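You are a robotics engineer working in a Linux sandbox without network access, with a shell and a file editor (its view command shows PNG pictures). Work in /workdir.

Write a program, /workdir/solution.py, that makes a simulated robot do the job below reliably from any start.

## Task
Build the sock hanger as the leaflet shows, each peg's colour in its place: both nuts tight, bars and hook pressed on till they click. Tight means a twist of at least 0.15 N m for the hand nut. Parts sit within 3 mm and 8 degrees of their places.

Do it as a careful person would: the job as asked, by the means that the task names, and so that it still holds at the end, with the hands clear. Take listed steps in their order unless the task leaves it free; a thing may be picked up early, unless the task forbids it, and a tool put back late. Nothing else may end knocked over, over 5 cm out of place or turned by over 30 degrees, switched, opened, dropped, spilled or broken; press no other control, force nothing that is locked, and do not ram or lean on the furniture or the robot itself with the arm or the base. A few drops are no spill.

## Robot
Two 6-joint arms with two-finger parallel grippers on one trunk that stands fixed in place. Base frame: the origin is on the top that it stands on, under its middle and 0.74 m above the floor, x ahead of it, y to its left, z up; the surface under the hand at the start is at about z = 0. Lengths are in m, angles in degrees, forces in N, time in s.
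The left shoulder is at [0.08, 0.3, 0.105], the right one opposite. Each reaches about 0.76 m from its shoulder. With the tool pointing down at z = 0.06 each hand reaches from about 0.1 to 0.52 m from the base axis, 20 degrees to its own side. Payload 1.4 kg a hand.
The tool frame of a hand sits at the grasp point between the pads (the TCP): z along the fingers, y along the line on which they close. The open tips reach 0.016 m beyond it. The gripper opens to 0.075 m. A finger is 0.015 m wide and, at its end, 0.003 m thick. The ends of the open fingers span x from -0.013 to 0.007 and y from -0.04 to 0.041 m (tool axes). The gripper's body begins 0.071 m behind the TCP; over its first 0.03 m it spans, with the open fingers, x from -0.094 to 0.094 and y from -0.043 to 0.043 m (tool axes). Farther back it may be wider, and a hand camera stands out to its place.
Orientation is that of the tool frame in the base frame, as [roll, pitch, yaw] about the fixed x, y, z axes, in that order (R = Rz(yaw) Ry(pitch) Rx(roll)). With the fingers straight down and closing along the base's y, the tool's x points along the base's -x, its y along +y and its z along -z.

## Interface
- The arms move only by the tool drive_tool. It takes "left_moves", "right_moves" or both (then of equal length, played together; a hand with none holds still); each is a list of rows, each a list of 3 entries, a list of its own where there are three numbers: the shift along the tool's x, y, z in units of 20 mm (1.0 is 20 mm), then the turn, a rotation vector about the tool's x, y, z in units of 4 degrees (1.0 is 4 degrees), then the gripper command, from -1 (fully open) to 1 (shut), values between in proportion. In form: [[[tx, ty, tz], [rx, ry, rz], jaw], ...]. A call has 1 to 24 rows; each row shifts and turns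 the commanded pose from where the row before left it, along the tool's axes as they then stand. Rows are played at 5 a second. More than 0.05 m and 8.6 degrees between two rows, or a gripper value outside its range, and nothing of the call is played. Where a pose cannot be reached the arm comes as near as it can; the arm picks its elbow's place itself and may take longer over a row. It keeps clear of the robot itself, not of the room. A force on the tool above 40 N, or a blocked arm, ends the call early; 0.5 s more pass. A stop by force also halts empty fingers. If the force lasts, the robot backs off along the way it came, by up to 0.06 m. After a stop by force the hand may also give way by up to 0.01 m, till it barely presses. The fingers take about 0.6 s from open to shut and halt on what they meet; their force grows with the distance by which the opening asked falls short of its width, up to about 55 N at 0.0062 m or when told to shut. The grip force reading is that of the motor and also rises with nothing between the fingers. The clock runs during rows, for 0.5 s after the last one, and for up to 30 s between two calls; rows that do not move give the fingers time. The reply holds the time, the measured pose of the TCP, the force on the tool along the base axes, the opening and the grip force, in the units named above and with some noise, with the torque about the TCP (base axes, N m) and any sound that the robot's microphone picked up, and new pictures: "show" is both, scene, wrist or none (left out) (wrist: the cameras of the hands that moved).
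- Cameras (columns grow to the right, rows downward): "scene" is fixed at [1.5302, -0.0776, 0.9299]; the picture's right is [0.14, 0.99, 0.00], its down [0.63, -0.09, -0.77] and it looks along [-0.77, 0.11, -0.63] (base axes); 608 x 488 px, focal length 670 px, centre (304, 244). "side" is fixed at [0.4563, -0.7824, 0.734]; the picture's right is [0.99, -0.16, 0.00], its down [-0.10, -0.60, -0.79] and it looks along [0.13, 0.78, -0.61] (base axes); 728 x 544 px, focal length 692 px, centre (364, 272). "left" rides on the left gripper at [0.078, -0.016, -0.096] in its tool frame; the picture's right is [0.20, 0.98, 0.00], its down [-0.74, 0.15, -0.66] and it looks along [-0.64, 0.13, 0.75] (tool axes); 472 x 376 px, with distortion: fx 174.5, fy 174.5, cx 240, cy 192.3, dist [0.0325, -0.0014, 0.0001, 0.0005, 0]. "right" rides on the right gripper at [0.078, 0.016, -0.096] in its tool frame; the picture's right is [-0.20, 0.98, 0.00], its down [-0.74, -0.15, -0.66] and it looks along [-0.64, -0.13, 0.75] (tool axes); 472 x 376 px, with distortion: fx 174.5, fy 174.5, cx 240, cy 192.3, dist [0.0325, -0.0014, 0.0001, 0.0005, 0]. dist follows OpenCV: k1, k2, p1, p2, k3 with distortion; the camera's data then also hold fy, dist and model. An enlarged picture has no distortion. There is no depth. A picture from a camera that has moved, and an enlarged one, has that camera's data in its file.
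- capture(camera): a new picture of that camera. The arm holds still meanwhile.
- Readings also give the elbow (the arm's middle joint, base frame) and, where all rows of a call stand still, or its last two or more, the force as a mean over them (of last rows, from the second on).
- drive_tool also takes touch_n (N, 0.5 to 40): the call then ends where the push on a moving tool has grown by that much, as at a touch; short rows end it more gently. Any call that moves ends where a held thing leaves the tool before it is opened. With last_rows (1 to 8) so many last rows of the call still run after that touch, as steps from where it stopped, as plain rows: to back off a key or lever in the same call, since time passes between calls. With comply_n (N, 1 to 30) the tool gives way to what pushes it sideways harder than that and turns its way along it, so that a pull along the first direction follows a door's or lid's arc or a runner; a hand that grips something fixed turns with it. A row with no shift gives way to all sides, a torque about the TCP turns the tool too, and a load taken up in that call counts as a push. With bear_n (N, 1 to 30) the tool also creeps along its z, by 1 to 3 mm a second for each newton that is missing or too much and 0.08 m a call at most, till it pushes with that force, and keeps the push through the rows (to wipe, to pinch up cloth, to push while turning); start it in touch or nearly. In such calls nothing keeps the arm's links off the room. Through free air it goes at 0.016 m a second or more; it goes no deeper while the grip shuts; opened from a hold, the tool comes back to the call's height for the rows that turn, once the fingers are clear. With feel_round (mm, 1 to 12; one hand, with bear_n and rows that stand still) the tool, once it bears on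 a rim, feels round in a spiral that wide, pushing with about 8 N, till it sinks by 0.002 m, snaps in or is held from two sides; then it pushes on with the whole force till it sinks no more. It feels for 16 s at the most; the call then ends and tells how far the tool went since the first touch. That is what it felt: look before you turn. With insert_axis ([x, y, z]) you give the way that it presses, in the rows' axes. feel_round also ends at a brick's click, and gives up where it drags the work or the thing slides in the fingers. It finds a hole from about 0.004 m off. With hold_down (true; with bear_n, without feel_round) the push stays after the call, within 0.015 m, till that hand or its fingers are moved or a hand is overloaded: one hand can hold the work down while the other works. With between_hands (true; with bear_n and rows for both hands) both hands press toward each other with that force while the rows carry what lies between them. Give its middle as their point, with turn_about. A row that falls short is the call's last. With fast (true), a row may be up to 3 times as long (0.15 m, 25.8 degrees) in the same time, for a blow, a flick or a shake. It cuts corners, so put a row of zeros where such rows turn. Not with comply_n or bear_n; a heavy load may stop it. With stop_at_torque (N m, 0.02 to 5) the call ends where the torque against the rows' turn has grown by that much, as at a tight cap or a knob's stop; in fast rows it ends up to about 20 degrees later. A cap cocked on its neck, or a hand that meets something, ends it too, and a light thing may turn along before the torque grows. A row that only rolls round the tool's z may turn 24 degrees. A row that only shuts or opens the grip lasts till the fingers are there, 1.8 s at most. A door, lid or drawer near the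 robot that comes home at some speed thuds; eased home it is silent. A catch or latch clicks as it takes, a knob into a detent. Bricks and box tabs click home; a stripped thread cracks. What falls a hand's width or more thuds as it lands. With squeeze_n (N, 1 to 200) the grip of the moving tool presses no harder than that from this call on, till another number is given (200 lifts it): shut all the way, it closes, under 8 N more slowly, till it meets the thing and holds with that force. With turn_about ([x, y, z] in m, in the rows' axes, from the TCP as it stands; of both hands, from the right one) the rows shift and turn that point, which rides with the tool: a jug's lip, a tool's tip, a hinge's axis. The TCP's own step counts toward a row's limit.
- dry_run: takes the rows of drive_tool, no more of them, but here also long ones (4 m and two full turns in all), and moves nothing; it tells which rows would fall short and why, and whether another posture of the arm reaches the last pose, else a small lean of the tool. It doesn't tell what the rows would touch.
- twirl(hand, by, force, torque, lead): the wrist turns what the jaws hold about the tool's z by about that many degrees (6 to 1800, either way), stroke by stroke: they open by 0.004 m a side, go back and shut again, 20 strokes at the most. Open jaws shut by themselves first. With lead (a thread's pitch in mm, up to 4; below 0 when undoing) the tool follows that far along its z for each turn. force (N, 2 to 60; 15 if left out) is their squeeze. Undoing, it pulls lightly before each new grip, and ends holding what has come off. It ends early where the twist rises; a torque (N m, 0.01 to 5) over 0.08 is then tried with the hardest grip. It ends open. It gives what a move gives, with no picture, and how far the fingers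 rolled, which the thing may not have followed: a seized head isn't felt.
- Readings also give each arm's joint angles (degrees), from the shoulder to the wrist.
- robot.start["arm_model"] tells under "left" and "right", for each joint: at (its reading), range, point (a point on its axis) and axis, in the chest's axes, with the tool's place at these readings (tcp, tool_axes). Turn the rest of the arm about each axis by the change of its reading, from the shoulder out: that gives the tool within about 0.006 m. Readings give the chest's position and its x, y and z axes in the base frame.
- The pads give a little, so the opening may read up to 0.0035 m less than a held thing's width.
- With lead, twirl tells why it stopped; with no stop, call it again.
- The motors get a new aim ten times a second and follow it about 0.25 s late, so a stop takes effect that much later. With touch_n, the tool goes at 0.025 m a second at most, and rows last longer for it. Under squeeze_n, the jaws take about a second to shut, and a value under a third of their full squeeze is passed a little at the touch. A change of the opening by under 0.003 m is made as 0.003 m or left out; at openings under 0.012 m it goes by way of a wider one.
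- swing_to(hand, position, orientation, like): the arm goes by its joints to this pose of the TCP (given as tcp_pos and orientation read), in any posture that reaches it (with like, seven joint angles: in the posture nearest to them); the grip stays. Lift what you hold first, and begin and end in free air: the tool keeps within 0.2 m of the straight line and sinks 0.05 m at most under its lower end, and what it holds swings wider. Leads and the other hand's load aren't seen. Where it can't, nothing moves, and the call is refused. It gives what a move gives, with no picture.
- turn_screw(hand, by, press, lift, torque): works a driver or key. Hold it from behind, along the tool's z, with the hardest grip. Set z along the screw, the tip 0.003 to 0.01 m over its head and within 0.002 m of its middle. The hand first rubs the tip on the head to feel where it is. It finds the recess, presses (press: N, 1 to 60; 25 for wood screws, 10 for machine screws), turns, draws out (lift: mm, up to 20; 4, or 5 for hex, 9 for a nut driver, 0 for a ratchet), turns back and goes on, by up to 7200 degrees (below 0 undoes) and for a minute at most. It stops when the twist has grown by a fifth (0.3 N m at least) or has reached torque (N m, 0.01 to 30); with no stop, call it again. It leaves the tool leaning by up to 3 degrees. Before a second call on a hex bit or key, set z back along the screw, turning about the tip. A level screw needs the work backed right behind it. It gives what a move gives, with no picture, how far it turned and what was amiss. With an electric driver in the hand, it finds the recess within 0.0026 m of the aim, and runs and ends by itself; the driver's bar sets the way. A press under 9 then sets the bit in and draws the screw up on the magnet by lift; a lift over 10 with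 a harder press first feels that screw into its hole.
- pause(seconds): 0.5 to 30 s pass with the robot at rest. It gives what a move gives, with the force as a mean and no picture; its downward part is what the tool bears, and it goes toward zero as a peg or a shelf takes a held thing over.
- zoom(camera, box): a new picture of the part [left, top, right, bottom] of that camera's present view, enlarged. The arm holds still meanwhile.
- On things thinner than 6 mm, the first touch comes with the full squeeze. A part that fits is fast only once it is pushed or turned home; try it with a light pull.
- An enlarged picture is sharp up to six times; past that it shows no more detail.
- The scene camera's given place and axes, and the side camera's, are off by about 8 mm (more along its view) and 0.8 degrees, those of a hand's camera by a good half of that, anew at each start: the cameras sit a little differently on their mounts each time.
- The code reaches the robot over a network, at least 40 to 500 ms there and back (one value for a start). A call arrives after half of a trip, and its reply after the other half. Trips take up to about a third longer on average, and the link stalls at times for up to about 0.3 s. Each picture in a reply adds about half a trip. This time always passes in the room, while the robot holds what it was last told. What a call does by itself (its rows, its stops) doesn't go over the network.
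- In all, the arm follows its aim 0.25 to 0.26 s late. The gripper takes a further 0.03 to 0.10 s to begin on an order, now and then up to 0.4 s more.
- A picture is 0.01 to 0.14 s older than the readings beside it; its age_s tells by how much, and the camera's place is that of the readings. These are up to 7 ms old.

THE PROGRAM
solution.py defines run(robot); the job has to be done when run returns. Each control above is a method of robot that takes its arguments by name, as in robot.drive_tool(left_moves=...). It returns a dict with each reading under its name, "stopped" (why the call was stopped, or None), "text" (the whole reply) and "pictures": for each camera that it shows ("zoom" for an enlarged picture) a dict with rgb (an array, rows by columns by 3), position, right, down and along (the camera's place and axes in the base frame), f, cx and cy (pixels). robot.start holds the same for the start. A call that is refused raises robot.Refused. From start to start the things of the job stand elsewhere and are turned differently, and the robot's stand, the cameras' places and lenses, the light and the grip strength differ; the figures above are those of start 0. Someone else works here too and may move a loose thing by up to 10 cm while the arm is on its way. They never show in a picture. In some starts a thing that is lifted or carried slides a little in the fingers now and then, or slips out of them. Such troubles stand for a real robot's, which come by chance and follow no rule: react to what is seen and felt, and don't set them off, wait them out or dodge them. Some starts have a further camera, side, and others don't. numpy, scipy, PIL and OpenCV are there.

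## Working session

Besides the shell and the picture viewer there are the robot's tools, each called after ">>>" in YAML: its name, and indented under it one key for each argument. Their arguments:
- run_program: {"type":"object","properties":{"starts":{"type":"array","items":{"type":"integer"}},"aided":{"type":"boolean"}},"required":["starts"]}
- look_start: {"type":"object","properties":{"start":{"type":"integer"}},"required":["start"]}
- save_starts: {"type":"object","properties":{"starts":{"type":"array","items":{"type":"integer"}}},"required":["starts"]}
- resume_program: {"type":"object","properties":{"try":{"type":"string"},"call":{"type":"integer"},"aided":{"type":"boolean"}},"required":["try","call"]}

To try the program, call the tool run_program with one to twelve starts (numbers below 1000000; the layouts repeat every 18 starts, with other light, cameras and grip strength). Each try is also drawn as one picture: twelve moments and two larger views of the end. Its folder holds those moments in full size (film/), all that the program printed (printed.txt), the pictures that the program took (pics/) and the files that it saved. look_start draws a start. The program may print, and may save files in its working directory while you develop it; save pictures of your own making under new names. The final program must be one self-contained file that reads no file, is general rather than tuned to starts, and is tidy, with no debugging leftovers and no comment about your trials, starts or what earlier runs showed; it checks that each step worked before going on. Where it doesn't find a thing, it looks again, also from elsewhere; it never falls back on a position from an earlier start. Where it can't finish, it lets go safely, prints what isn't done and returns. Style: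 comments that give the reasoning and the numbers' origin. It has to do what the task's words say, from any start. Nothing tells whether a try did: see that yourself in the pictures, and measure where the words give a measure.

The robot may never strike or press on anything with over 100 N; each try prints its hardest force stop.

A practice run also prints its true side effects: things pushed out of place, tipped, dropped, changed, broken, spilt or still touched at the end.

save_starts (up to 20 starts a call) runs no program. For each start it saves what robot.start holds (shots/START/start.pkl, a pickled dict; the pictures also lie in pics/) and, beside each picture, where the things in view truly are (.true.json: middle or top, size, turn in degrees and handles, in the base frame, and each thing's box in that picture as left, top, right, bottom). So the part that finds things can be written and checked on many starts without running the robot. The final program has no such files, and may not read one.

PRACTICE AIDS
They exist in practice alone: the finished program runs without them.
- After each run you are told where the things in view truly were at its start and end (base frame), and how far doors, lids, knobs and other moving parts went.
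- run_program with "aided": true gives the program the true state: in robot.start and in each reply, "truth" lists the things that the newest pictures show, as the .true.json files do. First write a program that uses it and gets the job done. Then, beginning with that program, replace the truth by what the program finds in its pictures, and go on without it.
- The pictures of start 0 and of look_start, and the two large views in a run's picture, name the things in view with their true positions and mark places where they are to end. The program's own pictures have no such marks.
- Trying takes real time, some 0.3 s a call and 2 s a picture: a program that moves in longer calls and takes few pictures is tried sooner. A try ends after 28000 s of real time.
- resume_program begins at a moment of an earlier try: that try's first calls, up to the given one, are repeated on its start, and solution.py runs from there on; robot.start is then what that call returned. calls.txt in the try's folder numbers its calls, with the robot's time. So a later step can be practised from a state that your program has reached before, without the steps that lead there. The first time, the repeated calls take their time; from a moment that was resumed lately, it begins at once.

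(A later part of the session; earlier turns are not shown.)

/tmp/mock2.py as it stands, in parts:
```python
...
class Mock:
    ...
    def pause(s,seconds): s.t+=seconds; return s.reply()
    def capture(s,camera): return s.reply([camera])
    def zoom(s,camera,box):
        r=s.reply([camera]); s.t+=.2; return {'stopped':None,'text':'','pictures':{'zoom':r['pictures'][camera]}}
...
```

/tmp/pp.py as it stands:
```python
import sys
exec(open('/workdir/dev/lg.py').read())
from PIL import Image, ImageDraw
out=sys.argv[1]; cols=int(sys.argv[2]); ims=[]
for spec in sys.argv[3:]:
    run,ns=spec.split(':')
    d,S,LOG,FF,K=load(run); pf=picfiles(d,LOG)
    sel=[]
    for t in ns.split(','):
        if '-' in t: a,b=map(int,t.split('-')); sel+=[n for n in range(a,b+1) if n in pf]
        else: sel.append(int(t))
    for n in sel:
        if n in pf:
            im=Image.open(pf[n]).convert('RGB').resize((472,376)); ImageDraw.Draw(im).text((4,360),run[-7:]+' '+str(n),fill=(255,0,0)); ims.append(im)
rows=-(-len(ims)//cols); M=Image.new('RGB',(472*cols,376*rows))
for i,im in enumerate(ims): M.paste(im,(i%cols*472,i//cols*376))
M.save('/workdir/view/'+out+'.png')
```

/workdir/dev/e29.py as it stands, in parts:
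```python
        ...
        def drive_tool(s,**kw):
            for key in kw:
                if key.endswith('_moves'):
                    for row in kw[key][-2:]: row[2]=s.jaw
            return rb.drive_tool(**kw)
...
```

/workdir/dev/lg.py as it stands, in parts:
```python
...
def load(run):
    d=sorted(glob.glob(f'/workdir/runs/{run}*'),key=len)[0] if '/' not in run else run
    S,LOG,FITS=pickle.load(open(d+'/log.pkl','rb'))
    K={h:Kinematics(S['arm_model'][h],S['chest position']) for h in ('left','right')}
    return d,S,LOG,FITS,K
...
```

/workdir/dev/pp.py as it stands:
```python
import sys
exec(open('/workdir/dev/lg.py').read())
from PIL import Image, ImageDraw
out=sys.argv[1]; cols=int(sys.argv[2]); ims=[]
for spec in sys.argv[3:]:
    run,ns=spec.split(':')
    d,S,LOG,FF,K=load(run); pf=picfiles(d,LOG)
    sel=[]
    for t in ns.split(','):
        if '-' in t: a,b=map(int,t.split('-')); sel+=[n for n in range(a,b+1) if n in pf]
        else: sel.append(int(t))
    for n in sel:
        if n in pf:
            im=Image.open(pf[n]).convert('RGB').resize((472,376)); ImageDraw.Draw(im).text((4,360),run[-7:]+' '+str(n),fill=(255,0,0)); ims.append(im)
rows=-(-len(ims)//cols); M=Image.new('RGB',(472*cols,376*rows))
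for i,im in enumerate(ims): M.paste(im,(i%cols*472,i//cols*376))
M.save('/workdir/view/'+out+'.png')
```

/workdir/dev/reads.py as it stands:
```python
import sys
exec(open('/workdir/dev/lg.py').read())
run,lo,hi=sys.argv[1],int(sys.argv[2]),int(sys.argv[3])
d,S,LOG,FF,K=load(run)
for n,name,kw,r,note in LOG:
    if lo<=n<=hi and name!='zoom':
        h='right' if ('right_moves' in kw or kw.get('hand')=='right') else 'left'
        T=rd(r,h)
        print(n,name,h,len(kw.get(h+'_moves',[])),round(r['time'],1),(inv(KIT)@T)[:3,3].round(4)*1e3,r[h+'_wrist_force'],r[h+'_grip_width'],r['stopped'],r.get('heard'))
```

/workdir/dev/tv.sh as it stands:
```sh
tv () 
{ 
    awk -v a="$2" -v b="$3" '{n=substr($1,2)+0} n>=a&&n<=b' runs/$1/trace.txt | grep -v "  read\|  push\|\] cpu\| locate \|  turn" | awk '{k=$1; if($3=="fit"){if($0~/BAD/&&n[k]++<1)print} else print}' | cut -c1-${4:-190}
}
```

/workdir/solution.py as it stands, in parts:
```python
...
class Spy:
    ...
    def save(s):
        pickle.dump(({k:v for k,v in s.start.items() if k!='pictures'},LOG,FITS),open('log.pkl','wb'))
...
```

View /workdir/runs/049_start19/film.png

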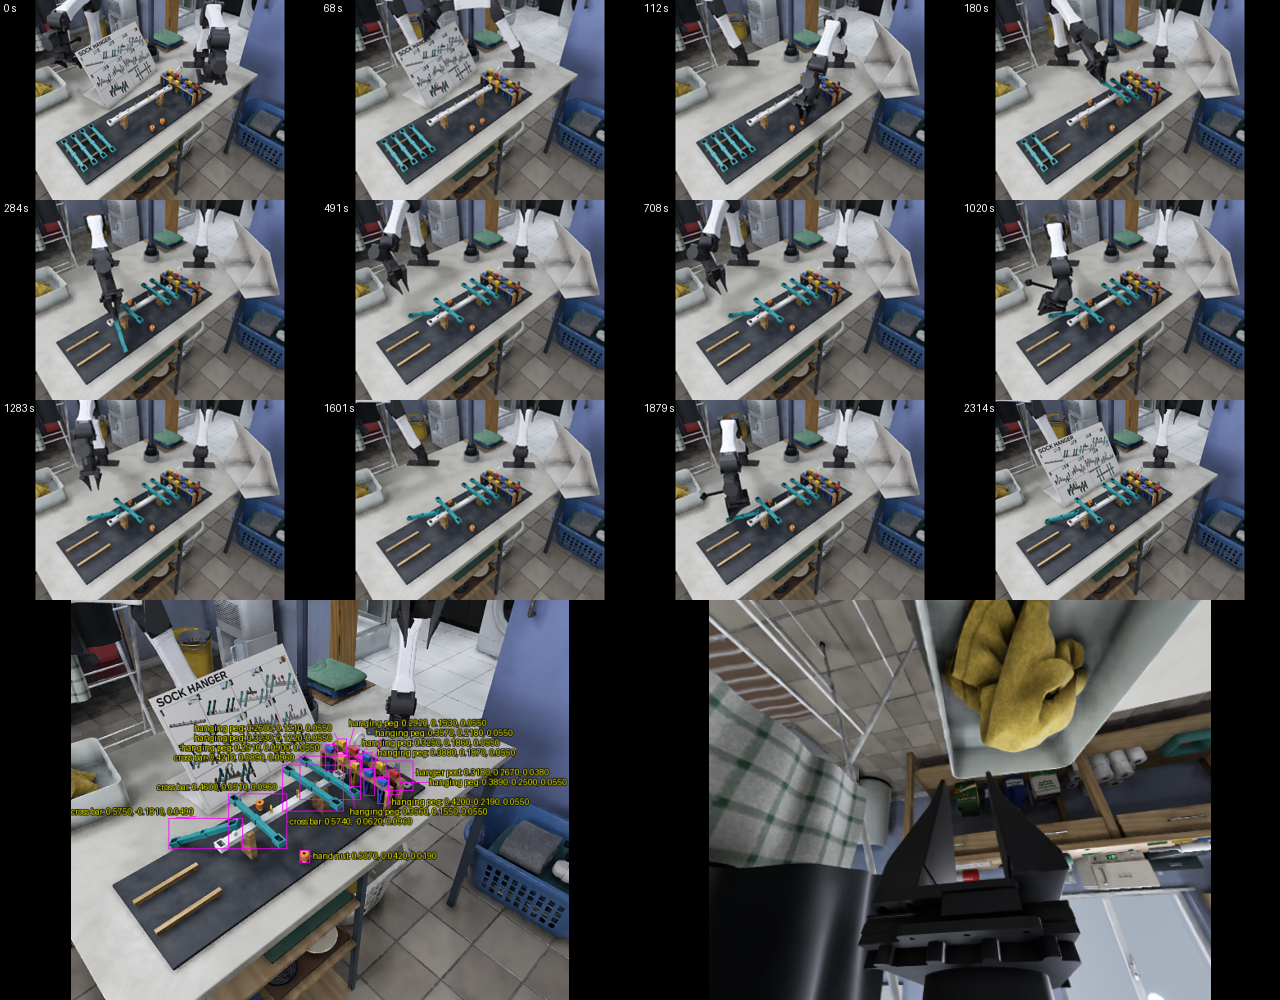

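```bash
cd /workdir; . dev/tv.sh; awk '{n=substr($1,2)+0} n>=180&&n<=208' runs/049_start19/trace.txt | cut -c1-220; python3 dev/reads.py 049_start19 180 210 | cut -c1-170; python3 dev/pp.py m77 4 049_start19:186-208
```

```text
[180 222s] fit 161 0.93/933 right:2.4,0.5 cam:0.8,0.0 bar:1.3,0.9(0.93/169) spine:0.1,0.3(0.90/357) cpu0.1
[180 222s] bar [ 0.13 -0.39  1.19  0.33 -0.83 -0.09] spine [-0.    0.3  -0.03  0.48 -0.09  0.11]
[180 222s] plan bar 14.5 8 [('right', [346.0, 0.0, 20.0], (56, 90), 23), ('right', [135.0, 1.0, 91.0], (56, 90), 73)]
[180 222s] plan bar 14.5 8 [('right', [346.0, 0.0, 20.0], (56, 90), 23), ('right', [135.0, 1.0, 91.0], (56, 90), 73)]
[184 228s] fit 162 0.96/647 right:2.0,0.5 cam:0.4,0.0 bar:0.7,0.2(0.99/162) cpu0.1
[187 232s] fit 163 0.60/104 right:1.5,0.3 cpu0.0
[191 235s]   grip [ 0.45 -0.07 -0.93]
[197 242s] fit 164 0.88/1006 right:2.8,0.6 cam:1.3,0.0 bar:4.7,5.9(0.83/210) spine:1.5,0.2(0.94/232) cpu0.2
[200 244s] fit 165 0.90/940 right:4.1,0.5 cam:0.3,0.0 bar:3.2,1.9(0.86/205) spine:1.0,0.2(0.95/245) cpu0.2
[200 244s]   over [0.05 4.3  8.15] aside [0. 0.] roll 0.4 crook 81
[202 246s]   read [ 0.73  0.33 -8.12]
[204 246s] fit 166 0.90/585 right:0.7,0.1 cam:0.5,0.0 bar:1.3,0.3(0.93/194) spine:0.2,0.1(0.92/236) cpu0.1
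[204 246s]   peck 10 seen [ 0.21 -0.63 -7.59] [-0.05 -0.23  0.14] base [-0.04 -0.04 -0.21 -0.07  0.06 -0.01]
[204 246s]   down [ 0.92  0.33  1.59 -0.18  0.03 -0.04] [ 0.  -0.4  1.5]
[208 249s] fit 167 0.76/975 right:1.3,0.2 cam:0.2,0.0 bar:11.6,3.6(0.03/158) spine:0.2,0.1(0.88/212) cpu0.1
[208 249s] bar [  1.73   0.22 -11.47  -3.51  -0.58   0.69] spine [-0.26 -0.23 -0.13  0.46 -0.05  0.18]
[208 249s] TROUBLE the bar is not where it was left
181 drive_tool right 13 226.9 [353.2 -84.1  56.1] [2.1, 0.0, 2.3] 0.034 None None
182 pause left 0 228.4 [-363.5   43.1  379.1] [0.3, -0.8, -0.7] 0.0363 None None
185 drive_tool right 3 230.2 [350.2 -79.7  22.2] [-4.1, 0.0, 0.3] 0.034 None None
186 pause left 0 231.6 [-363.1   42.6  379.1] [1.1, 1.4, 0.1] 0.0363 None None
188 swing_to right 0 232.8 [350.8 -78.1  22.8] [1.1, 0.1, -2.0] 0.034 None None
189 swing_to right 0 233.6 [352.5 -80.5  21.7] [3.7, -0.4, -0.3] 0.034 None None
190 swing_to right 0 234.5 [349.9 -78.2  21.2] [-0.8, -0.2, 0.5] 0.034 None None
191 swing_to right 0 235.4 [351.6 -81.   18.3] [-4.6, 1.6, -0.9] 0.034 None None
192 drive_tool right 1 237.2 [351.3 -80.9  18.3] [-4.6, 0.4, 0.3] 0.0191 None None
193 drive_tool right 1 238.1 [352.7 -80.   20. ] [7.8, -2.2, 1.8] 0.0184 None None
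194 drive_tool right 2 239.2 [352.2 -79.4  19.3] [-3.8, 0.3, -2.0] 0.0184 None None
195 drive_tool right 12 242.3 [140.6 -84.2 108.3] [-5.9, -0.1, -2.6] 0.0183 None None
198 swing_to right 0 243.8 [146.4 -82.9 104. ] [5.3, 0.3, -0.7] 0.0183 None None
201 swing_to right 0 245.3 [146.8 -86.1  91.3] [4.4, 1.0, 0.0] 0.0181 None None
202 swing_to right 0 246.2 [146.3 -86.9  85.2] [0.0, -0.4, 1.5] 0.0181 None None
205 drive_tool right 1 247.9 [146.9 -86.2  85. ] [0.4, -0.3, 1.1] 0.0342 None None
206 drive_tool right 3 249.2 [148.9 -91.2 116.7] [3.5, 0.6, -0.4] 0.0342 None None
209 drive_tool right 1 250.6 [148.5 -91.5 116.5] [2.5, 0.9, -0.5] 0.0342 None None
210 drive_tool right 3 251.9 [149.6 -98.1 145. ] [2.9, 0.4, -0.5] 0.0342 None None
```

View /workdir/view/m77.png

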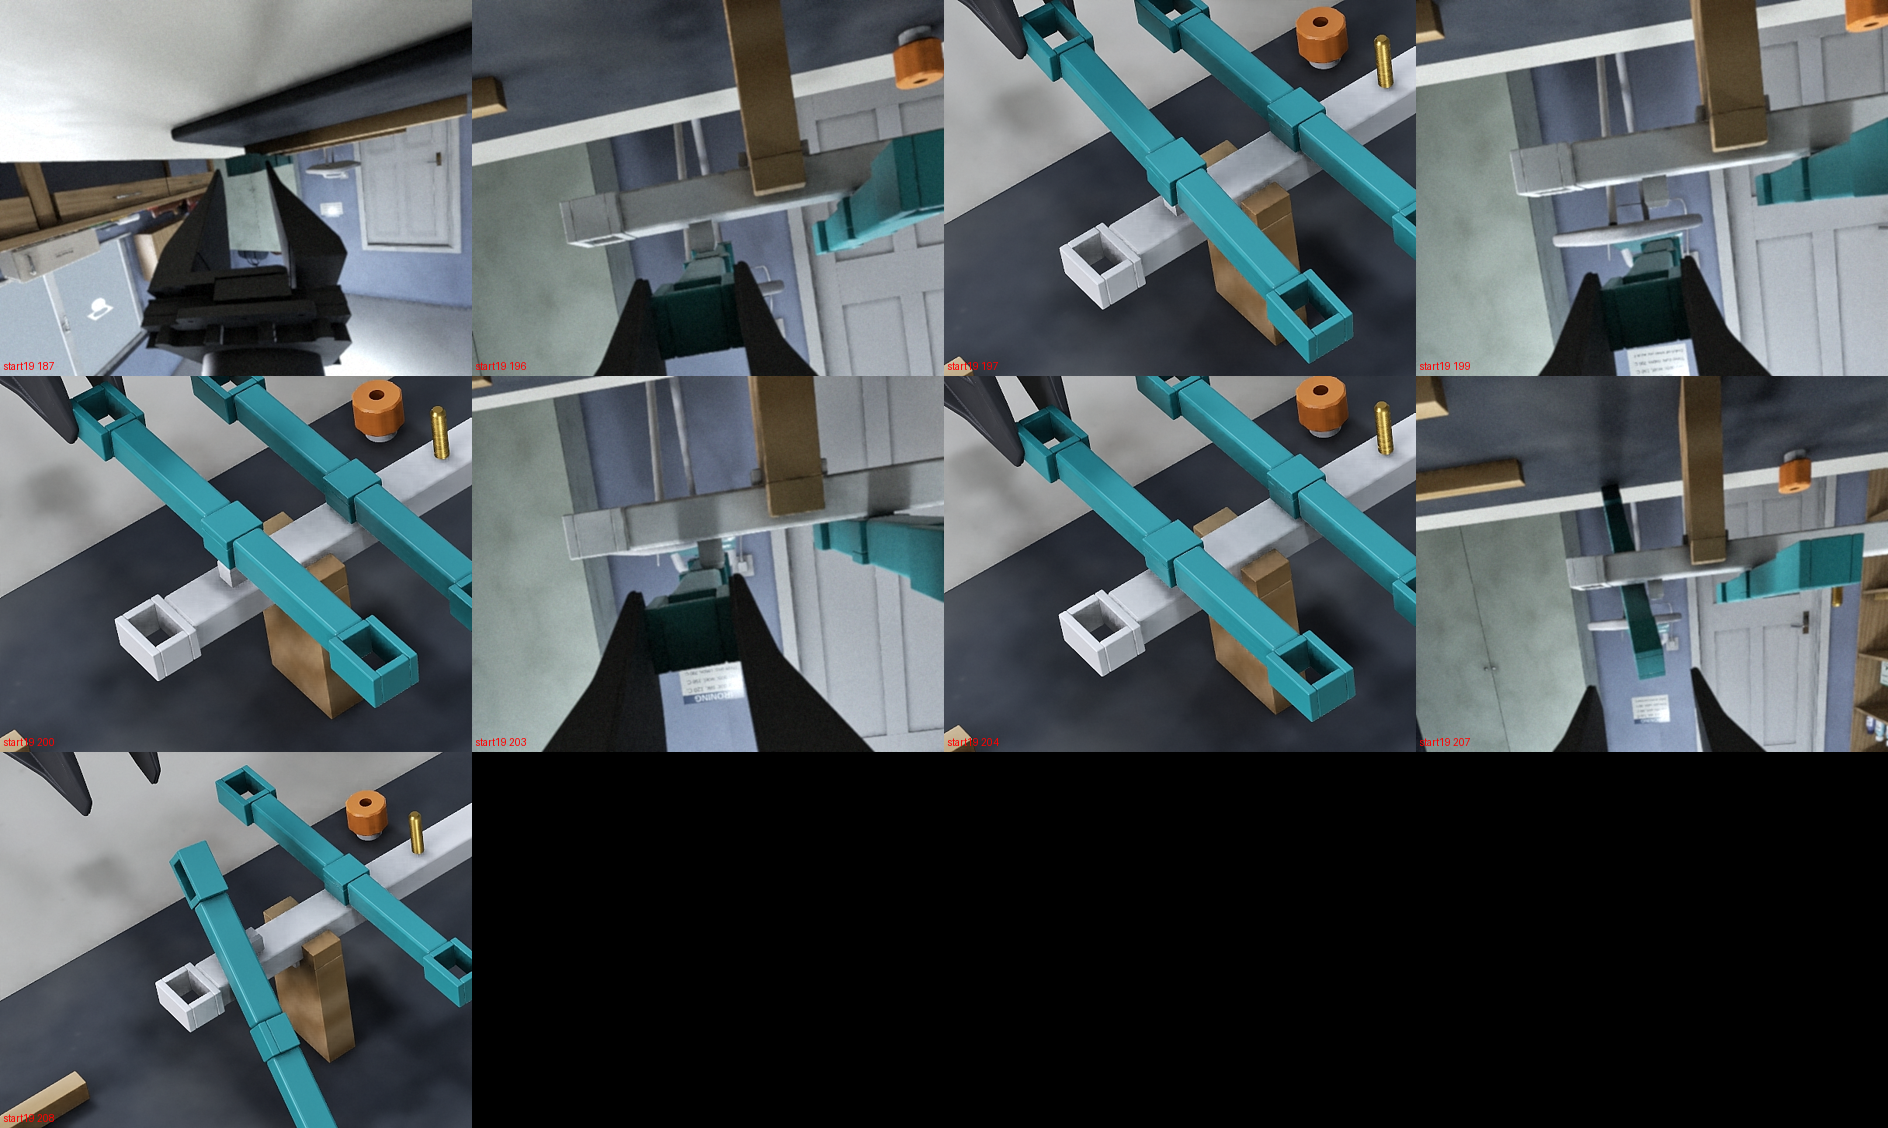

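```bash
cd /workdir; sed -n 200,210p runs/049_start19/calls.txt | cut -c1-250; cp solution.py /tmp/solution_049.py; python3 - <<'EOF'
import pickle
S,LG,FF=pickle.load(open('/workdir/runs/049_start19/log.pkl','rb'))
L={n:(name,kw) for n,name,kw,r,note in LG}
for n in (203,204,205,206): print(n,L[n])
open('/workdir/solution.py','w').write(f'''
def run(robot):
    def shot():
        robot.zoom(**{L[204][1]!r}); robot.zoom(**{L[203][1]!r})
    r=robot.drive_tool(**{L[205][1]!r}); print(r['right_tcp_pos'],r['right_grip_width'],r.get('heard'))
    shot()
    robot.pause(seconds=1.0)
    shot()
    for row in {L[206][1]['right_moves']!r}:
        r=robot.drive_tool(right_moves=[row]); print(r['right_tcp_pos'],r['right_grip_width'],r.get('heard'))
        shot()
''')
EOF
grep -n "plan bar\|TROUBLE\| down \|peck" runs/046_start18/trace.txt | head -20 | cut -c1-220
```

```text
200 244.2 s zoom
201 245.3 s swing_to
202 246.2 s swing_to
203 246.4 s zoom
204 246.6 s zoom
205 247.9 s drive_tool
206 249.2 s drive_tool
207 249.3 s zoom
208 249.5 s zoom
209 250.6 s drive_tool
210 251.9 s drive_tool
203 ('zoom', {'camera': 'right', 'box': [183, 109, 311, 210]})
204 ('zoom', {'camera': 'scene', 'box': [149, 244, 251, 325]})
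205 ('drive_tool', {'right_moves': [[[0.0, 0.0, 0.0], [0.0, 0.0, 0.0], 0.08266666666666667]]})
206 ('drive_tool', {'right_moves': [[[-1.14854895, -0.0157017, -0.7800494499999999], [0.24522119509023763, -0.5108939324663866, -0.49721382026250455], 0.08266666666666667], [[-0.35768485, 0.0168035, -0.4116311], [0.06732891508334256, -0.16064647955657535, -0.24323924813321085], 0.08266666666666667], [[-0.2046554, 0.00026875, -0.19972935], [0.04615978613086452, -0.10700592726936475, -0.08181066686233704], 0.08266666666666667]]})
327:[79 156s] plan bar 2.1 26 [('right', [224.0, -0.0, 20.0], (50, 90), 54), ('right', [-135.0, 0.0, 91.0], (50, 90), 86)]
336:[97 173s]   peck 7 seen [ 0.07  0.53 -5.37] [-0.72 -0.51  0.08] base [ 0.   -0.04 -0.15 -0.51  0.01 -0.11]
339:[100 175s]   peck 10 seen [ 0.    0.5  -8.77] [-0.66 -0.32  0.1 ] base [ 0.17  0.06 -0.25 -0.29  0.01 -0.14]
340:[100 175s]   down [-0.42 -0.5   0.02 -0.19  0.02 -0.08] [-0.5 -0.3  2.2]
343:[104 178s] plan bar 2.5 30 [('right', [265.0, 0.0, 20.0], (53, 90), 44), ('right', [-80.0, 0.0, 91.0], (53, 90), 90)]
352:[126 200s]   peck 7 seen [-0.18 -0.17 -7.96] [0.01 0.12 0.03] base [ 0.01 -0.06 -0.06 -0.12  0.04  0.04]
353:[126 200s]   down [-0.41  0.42  2.32  0.1   0.06 -0.1 ] [-0.6  0.6  0.4]
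356:[130 203s] plan bar 3.6 48 [('right', [306.0, 0.0, 20.0], (50, 90), 40), ('right', [80.0, -1.0, 91.0], (50, 90), 88)]
365:[148 221s]   peck 7 seen [ 0.67  0.08 -2.44] [-0.79 -0.08  0.1 ] base [-0.27 -0.12 -0.95 -0.61  0.03 -0.03]
368:[151 222s]   peck 10 seen [ 0.37 -0.09 -8.56] [-0.29 -0.4   0.24] base [-0.23 -0.09 -0.54 -0.4   0.02 -0.03]
369:[151 222s]   down [-0.14 -0.2   0.26  0.09 -0.08 -0.02] [0.7 0.1 0.6]
372:[155 225s] plan bar 6.3 28 [('right', [347.0, 0.0, 20.0], (50, 90), 37), ('right', [135.0, -1.0, 91.0], (50, 90), 78)]
381:[175 245s]   peck 7 seen [ 0.52  1.21 -7.03] [-1.51 -0.09  1.13] base [-0.2  -0.2  -0.44  0.02  0.02 -0.02]
382:[175 245s]   down [ 0.89 -0.53  3.78  0.01 -0.11 -0.2 ] [4.1 0.  1.1]
385:[179 248s] TROUBLE the bar is not where it was left
434:[188 255s] plan bar 7.0 114 [('right', [145.0, 4.0, 96.0], (66, 89), 94), ('right', [135.0, -1.0, 91.0], (90, 66), 128)]
443:[206 277s]   peck 7 seen [-0.53 -0.14 -8.07] [ 0.1  -0.13  0.19] base [-0.19 -0.05 -0.52 -0.05  0.02  0.04]
444:[206 277s]   down [ 0.77 -0.01  1.21  0.18 -0.15  0.14] [-0.9  0.1  1.7]
```

>>> resume_program:
  try: "049_start19"
  call: 204

```text
start 19: the program ran to its end; ended at 254 s after 15 calls; force stops 0; side effects: none; picture: runs/050_start19/film.png
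truly, at the start (base frame, m): hanging peg middle [0.387, 0.187, 0.055], turned 135.0 degrees; hanging peg middle [0.29, 0.089, 0.055], turned 135.0 degrees; hanging peg middle [0.324, 0.185, 0.055], turned 135.0 degrees; hanging peg middle [0.42, 0.219, 0.055], turned 135.0 degrees; hanging peg middle [0.322, 0.122, 0.055], turned 135.0 degrees; hanging peg middle [0.356, 0.218, 0.055], turned 135.0 degrees; hanging peg middle [0.259, 0.12, 0.055], turned 135.0 degrees; hanging peg middle [0.355, 0.154, 0.055], turned 135.0 degrees; hanging peg middle [0.389, 0.25, 0.055], turned 135.0 degrees; hanging peg middle [0.291, 0.153, 0.055], turned 135.0 degrees; hanger post middle [0.318, 0.269, 0.038], turned -135.0 degrees; cross bar middle [0.761, -0.252, 0.027], turned 135.0 degrees; cross bar middle [0.732, -0.223, 0.027], turned 135.0 degrees; cross bar middle [0.703, -0.194, 0.027], turned 135.0 degrees; cross bar middle [0.674, -0.165, 0.027], turned 135.0 degrees; hand nut middle [0.608, 0.042, 0.019], turned 135.0 degrees
truly, at the end (base frame, m): hanging peg middle [0.388, 0.186, 0.055], turned 135.0 degrees; hanging peg middle [0.29, 0.089, 0.055], turned 134.0 degrees; hanging peg middle [0.324, 0.185, 0.055], turned 135.0 degrees; hanging peg middle [0.421, 0.219, 0.055], turned 135.0 degrees; hanging peg middle [0.323, 0.121, 0.055], turned 134.0 degrees; hanging peg middle [0.357, 0.218, 0.055], turned 135.0 degrees; hanging peg middle [0.259, 0.12, 0.055], turned 134.0 degrees; hanging peg middle [0.356, 0.154, 0.055], turned 135.0 degrees; hanging peg middle [0.39, 0.25, 0.055], turned 135.0 degrees; hanging peg middle [0.292, 0.153, 0.055], turned 134.0 degrees; hanger post middle [0.318, 0.269, 0.038], turned -135.0 degrees; cross bar middle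 [0.654, -0.087, 0.073], turned 45.0 degrees; cross bar middle [0.573, -0.063, 0.096], turned 135.0 degrees; cross bar middle [0.46, 0.05, 0.096], turned 135.0 degrees; cross bar middle [0.421, 0.089, 0.096], turned 136.0 degrees; hand nut middle [0.608, 0.042, 0.019], turned 135.0 degrees
[0.5592, -0.1723, 0.0848] 0.0342 None
[0.5589, -0.174, 0.0973] 0.0342 None
[0.5574, -0.1765, 0.1072] 0.0342 None
[0.5556, -0.1779, 0.1121] 0.0342 None
```

```bash
cd /workdir; cp /tmp/solution_049.py solution.py; ls runs/050_start19/pics | grep png; python3 - <<'EOF'
import glob
from PIL import Image,ImageDraw
fs=sorted(glob.glob('/workdir/runs/050_start19/pics/*zoom.png'))
W,H=472,376
M=Image.new('RGB',(W*4,H*((len(fs)+3)//4)))
for i,f in enumerate(fs):
    im=Image.open(f).convert('RGB').resize((W,H)); ImageDraw.Draw(im).text((2,2),f[-12:],fill='red'); M.paste(im,(i%4*W,i//4*H))
M.save('/workdir/view/m78.png')
EOF
```

```text
232_zoom.png
234_zoom.png
235_zoom.png
237_zoom.png
238_zoom.png
240_zoom.png
241_zoom.png
244_zoom.png
245_zoom.png
247_zoom.png
248_zoom.png
```

View /workdir/view/m78.png

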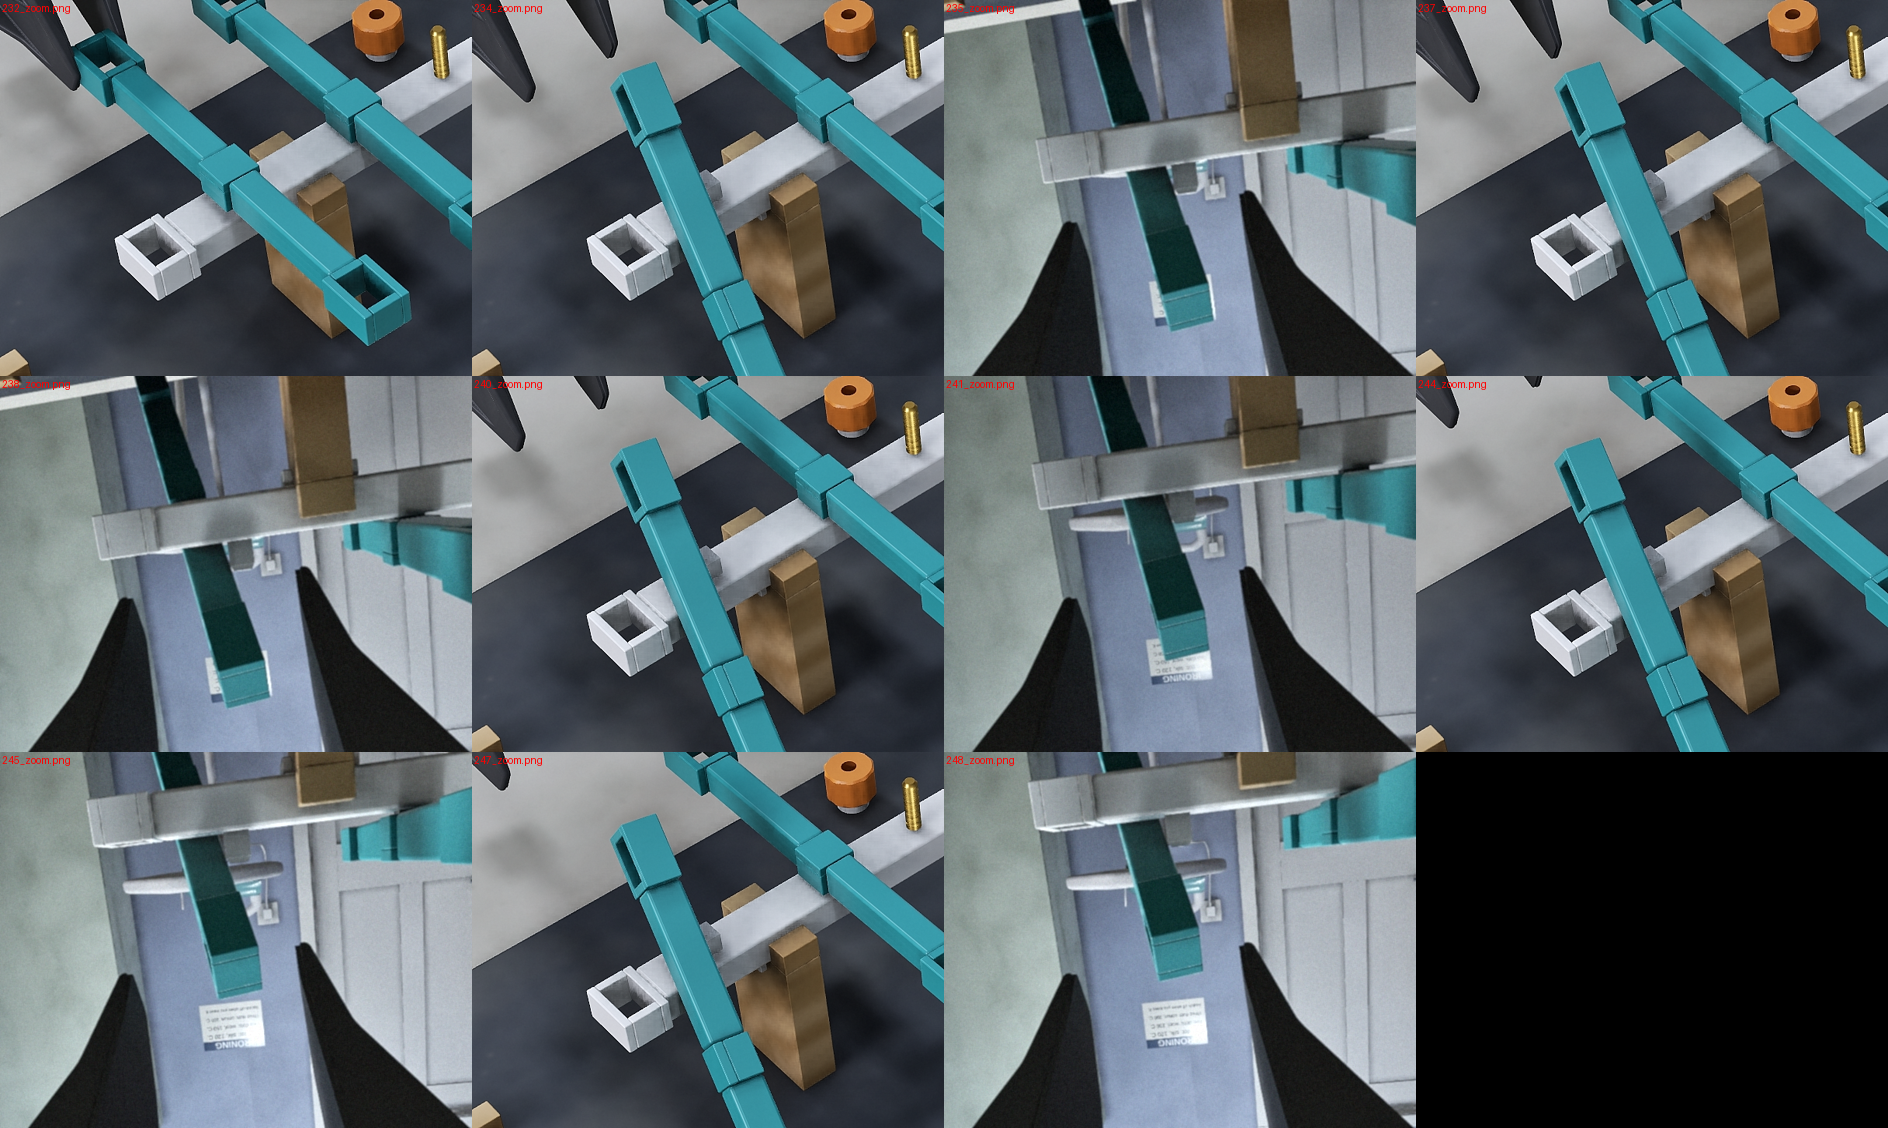

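```bash
cd /workdir; cat > solution.py <<'EOF'
def run(robot):
    def shot(r):
        print(r['time'],r['right_tcp_pos'],r['right_orientation'],r['right_grip_width'],r['right_grasp_force'],r['right_wrist_force'],r.get('heard'))
        robot.zoom(camera='scene',box=[149,244,251,325])
    Z=[0,0,0]
    shot(robot.pause(seconds=0.5))
    shot(robot.drive_tool(right_moves=[[Z,Z,1.0]],squeeze_n=20))
    shot(robot.drive_tool(right_moves=[[Z,Z,1.0]],squeeze_n=6))
    shot(robot.drive_tool(right_moves=[[Z,Z,1.0]],squeeze_n=2))
    shot(robot.drive_tool(right_moves=[[Z,Z,0.0827]]))
EOF
cat > dev/zm.py <<'EOF'
"""Montage of all zooms of the newest run(s): zm.py OUT COLS run ..."""
import glob,sys
from PIL import Image,ImageDraw
fs=sum((sorted(glob.glob(f'/workdir/runs/{r}/pics/*zoom.png')) for r in sys.argv[3:]),[]); C=int(sys.argv[2])
W,H=1800//C,1800//C*4//5
M=Image.new('RGB',(W*C,H*((len(fs)+C-1)//C)))
for i,f in enumerate(fs):
    im=Image.open(f).convert('RGB').resize((W,H)); ImageDraw.Draw(im).text((2,2),f[14:17]+' '+f[-12:-9],fill='red'); M.paste(im,(i%C*W,i//C*H))
M.save(f'/workdir/view/{sys.argv[1]}.png')
EOF
```

```text
(no output)
```

>>> resume_program:
  try: "049_start19"
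  call: 204

```text
start 19: the program ran to its end; ended at 254 s after 10 calls; force stops 0; side effects: none; picture: runs/051_start19/film.png
truly, at the start (base frame, m): hanging peg middle [0.387, 0.187, 0.055], turned 135.0 degrees; hanging peg middle [0.29, 0.089, 0.055], turned 135.0 degrees; hanging peg middle [0.324, 0.185, 0.055], turned 135.0 degrees; hanging peg middle [0.42, 0.219, 0.055], turned 135.0 degrees; hanging peg middle [0.322, 0.122, 0.055], turned 135.0 degrees; hanging peg middle [0.356, 0.218, 0.055], turned 135.0 degrees; hanging peg middle [0.259, 0.12, 0.055], turned 135.0 degrees; hanging peg middle [0.355, 0.154, 0.055], turned 135.0 degrees; hanging peg middle [0.389, 0.25, 0.055], turned 135.0 degrees; hanging peg middle [0.291, 0.153, 0.055], turned 135.0 degrees; hanger post middle [0.318, 0.269, 0.038], turned -135.0 degrees; cross bar middle [0.761, -0.252, 0.027], turned 135.0 degrees; cross bar middle [0.732, -0.223, 0.027], turned 135.0 degrees; cross bar middle [0.703, -0.194, 0.027], turned 135.0 degrees; cross bar middle [0.674, -0.165, 0.027], turned 135.0 degrees; hand nut middle [0.608, 0.042, 0.019], turned 135.0 degrees
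truly, at the end (base frame, m): hanging peg middle [0.388, 0.186, 0.055], turned 135.0 degrees; hanging peg middle [0.29, 0.089, 0.055], turned 134.0 degrees; hanging peg middle [0.324, 0.185, 0.055], turned 135.0 degrees; hanging peg middle [0.421, 0.219, 0.055], turned 135.0 degrees; hanging peg middle [0.323, 0.121, 0.055], turned 134.0 degrees; hanging peg middle [0.357, 0.218, 0.055], turned 135.0 degrees; hanging peg middle [0.259, 0.12, 0.055], turned 134.0 degrees; hanging peg middle [0.356, 0.154, 0.055], turned 135.0 degrees; hanging peg middle [0.39, 0.25, 0.055], turned 135.0 degrees; hanging peg middle [0.292, 0.153, 0.055], turned 134.0 degrees; hanger post middle [0.318, 0.269, 0.038], turned -135.0 degrees; cross bar middle [0.653, -0.087, 0.073], turned 45.0 degrees; cross bar middle [0.573, -0.063, 0.096], turned 135.0 degrees; cross bar middle [0.46, 0.05, 0.096], turned 135.0 degrees; cross bar middle [0.421, 0.089, 0.096], turned 136.0 degrees; hand nut middle [0.608, 0.042, 0.019], turned 135.0 degrees
247.8 [0.5584, -0.1725, 0.085] [177.4, 59.0, -135.6] 0.0181 59.3 [-0.6, -0.2, 2.1] None
249.4 [0.5595, -0.1723, 0.0849] [177.6, 59.1, -135.4] 0.0184 18.8 [0.2, 0.6, 1.4] None
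251.0 [0.5598, -0.1722, 0.0846] [177.8, 59.3, -135.2] 0.0187 7.7 [0.9, 0.1, 1.9] None
252.1 [0.5598, -0.1723, 0.0846] [177.8, 59.3, -135.2] 0.0187 6.1 [-1.5, -0.6, 0.8] None
253.6 [0.5598, -0.1723, 0.0845] [177.8, 59.3, -135.2] 0.0348 0.0 [-0.5, 0.6, 0.8] None
```

```bash
cd /workdir; cat > solution.py <<'EOF'
def run(robot):
    import numpy as np
    def box(cam,p,half):
        c=robot.start['pictures'].get(cam) or robot.capture(camera=cam)['pictures'][cam]
        d=np.array(p)-c['position']; z=d@c['along']; u,v=c['cx']+c['f']*(d@c['right'])/z,c['cy']+c['f']*(d@c['down'])/z
        return [int(u-half),int(v-half*.8),int(u+half),int(v+half*.8)]
    p=(0.612,-0.103,0.09)
    bs={cam:box(cam,p,30) for cam in ('scene','side')}
    def shot():
        for cam in bs: robot.zoom(camera=cam,box=bs[cam])
    shot()
    robot.zoom(camera='right',box=[215,125,279,176])
    Z=[0,0,0]
    r=robot.drive_tool(right_moves=[[Z,Z,1-2*0.0215/0.075]]); print(r['right_grip_width'])
    shot()
    r=robot.drive_tool(right_moves=[[Z,Z,1-2*0.025/0.075]]); print(r['right_grip_width'])
    robot.zoom(camera='side',box=bs['side'])
EOF
```

```text
(no output)
```

>>> resume_program:
  try: "049_start19"
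  call: 204

```text
start 19: the program ran to its end; ended at 251 s after 10 calls; force stops 0; side effects: none; picture: runs/052_start19/film.png
truly, at the start (base frame, m): hanging peg middle [0.387, 0.187, 0.055], turned 135.0 degrees; hanging peg middle [0.29, 0.089, 0.055], turned 135.0 degrees; hanging peg middle [0.324, 0.185, 0.055], turned 135.0 degrees; hanging peg middle [0.42, 0.219, 0.055], turned 135.0 degrees; hanging peg middle [0.322, 0.122, 0.055], turned 135.0 degrees; hanging peg middle [0.356, 0.218, 0.055], turned 135.0 degrees; hanging peg middle [0.259, 0.12, 0.055], turned 135.0 degrees; hanging peg middle [0.355, 0.154, 0.055], turned 135.0 degrees; hanging peg middle [0.389, 0.25, 0.055], turned 135.0 degrees; hanging peg middle [0.291, 0.153, 0.055], turned 135.0 degrees; hanger post middle [0.318, 0.269, 0.038], turned -135.0 degrees; cross bar middle [0.761, -0.252, 0.027], turned 135.0 degrees; cross bar middle [0.732, -0.223, 0.027], turned 135.0 degrees; cross bar middle [0.703, -0.194, 0.027], turned 135.0 degrees; cross bar middle [0.674, -0.165, 0.027], turned 135.0 degrees; hand nut middle [0.608, 0.042, 0.019], turned 135.0 degrees
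truly, at the end (base frame, m): hanging peg middle [0.388, 0.186, 0.055], turned 135.0 degrees; hanging peg middle [0.29, 0.089, 0.055], turned 134.0 degrees; hanging peg middle [0.324, 0.185, 0.055], turned 135.0 degrees; hanging peg middle [0.421, 0.219, 0.055], turned 135.0 degrees; hanging peg middle [0.323, 0.121, 0.055], turned 134.0 degrees; hanging peg middle [0.357, 0.218, 0.055], turned 135.0 degrees; hanging peg middle [0.259, 0.12, 0.055], turned 134.0 degrees; hanging peg middle [0.356, 0.154, 0.055], turned 135.0 degrees; hanging peg middle [0.39, 0.25, 0.055], turned 135.0 degrees; hanging peg middle [0.292, 0.153, 0.055], turned 134.0 degrees; hanger post middle [0.318, 0.269, 0.038], turned -135.0 degrees; cross bar middle [0.63, -0.109, 0.096], turned 45.0 degrees; cross bar middle [0.573, -0.063, 0.096], turned 135.0 degrees; cross bar middle [0.46, 0.05, 0.096], turned 135.0 degrees; cross bar middle [0.421, 0.089, 0.096], turned 136.0 degrees; hand nut middle [0.608, 0.042, 0.019], turned 135.0 degrees
0.0211
0.0252
```

```bash
cd /workdir; cp /tmp/solution_049.py solution.py; python3 dev/zm.py m79 3 052_start19
```

```text
(no output)
```

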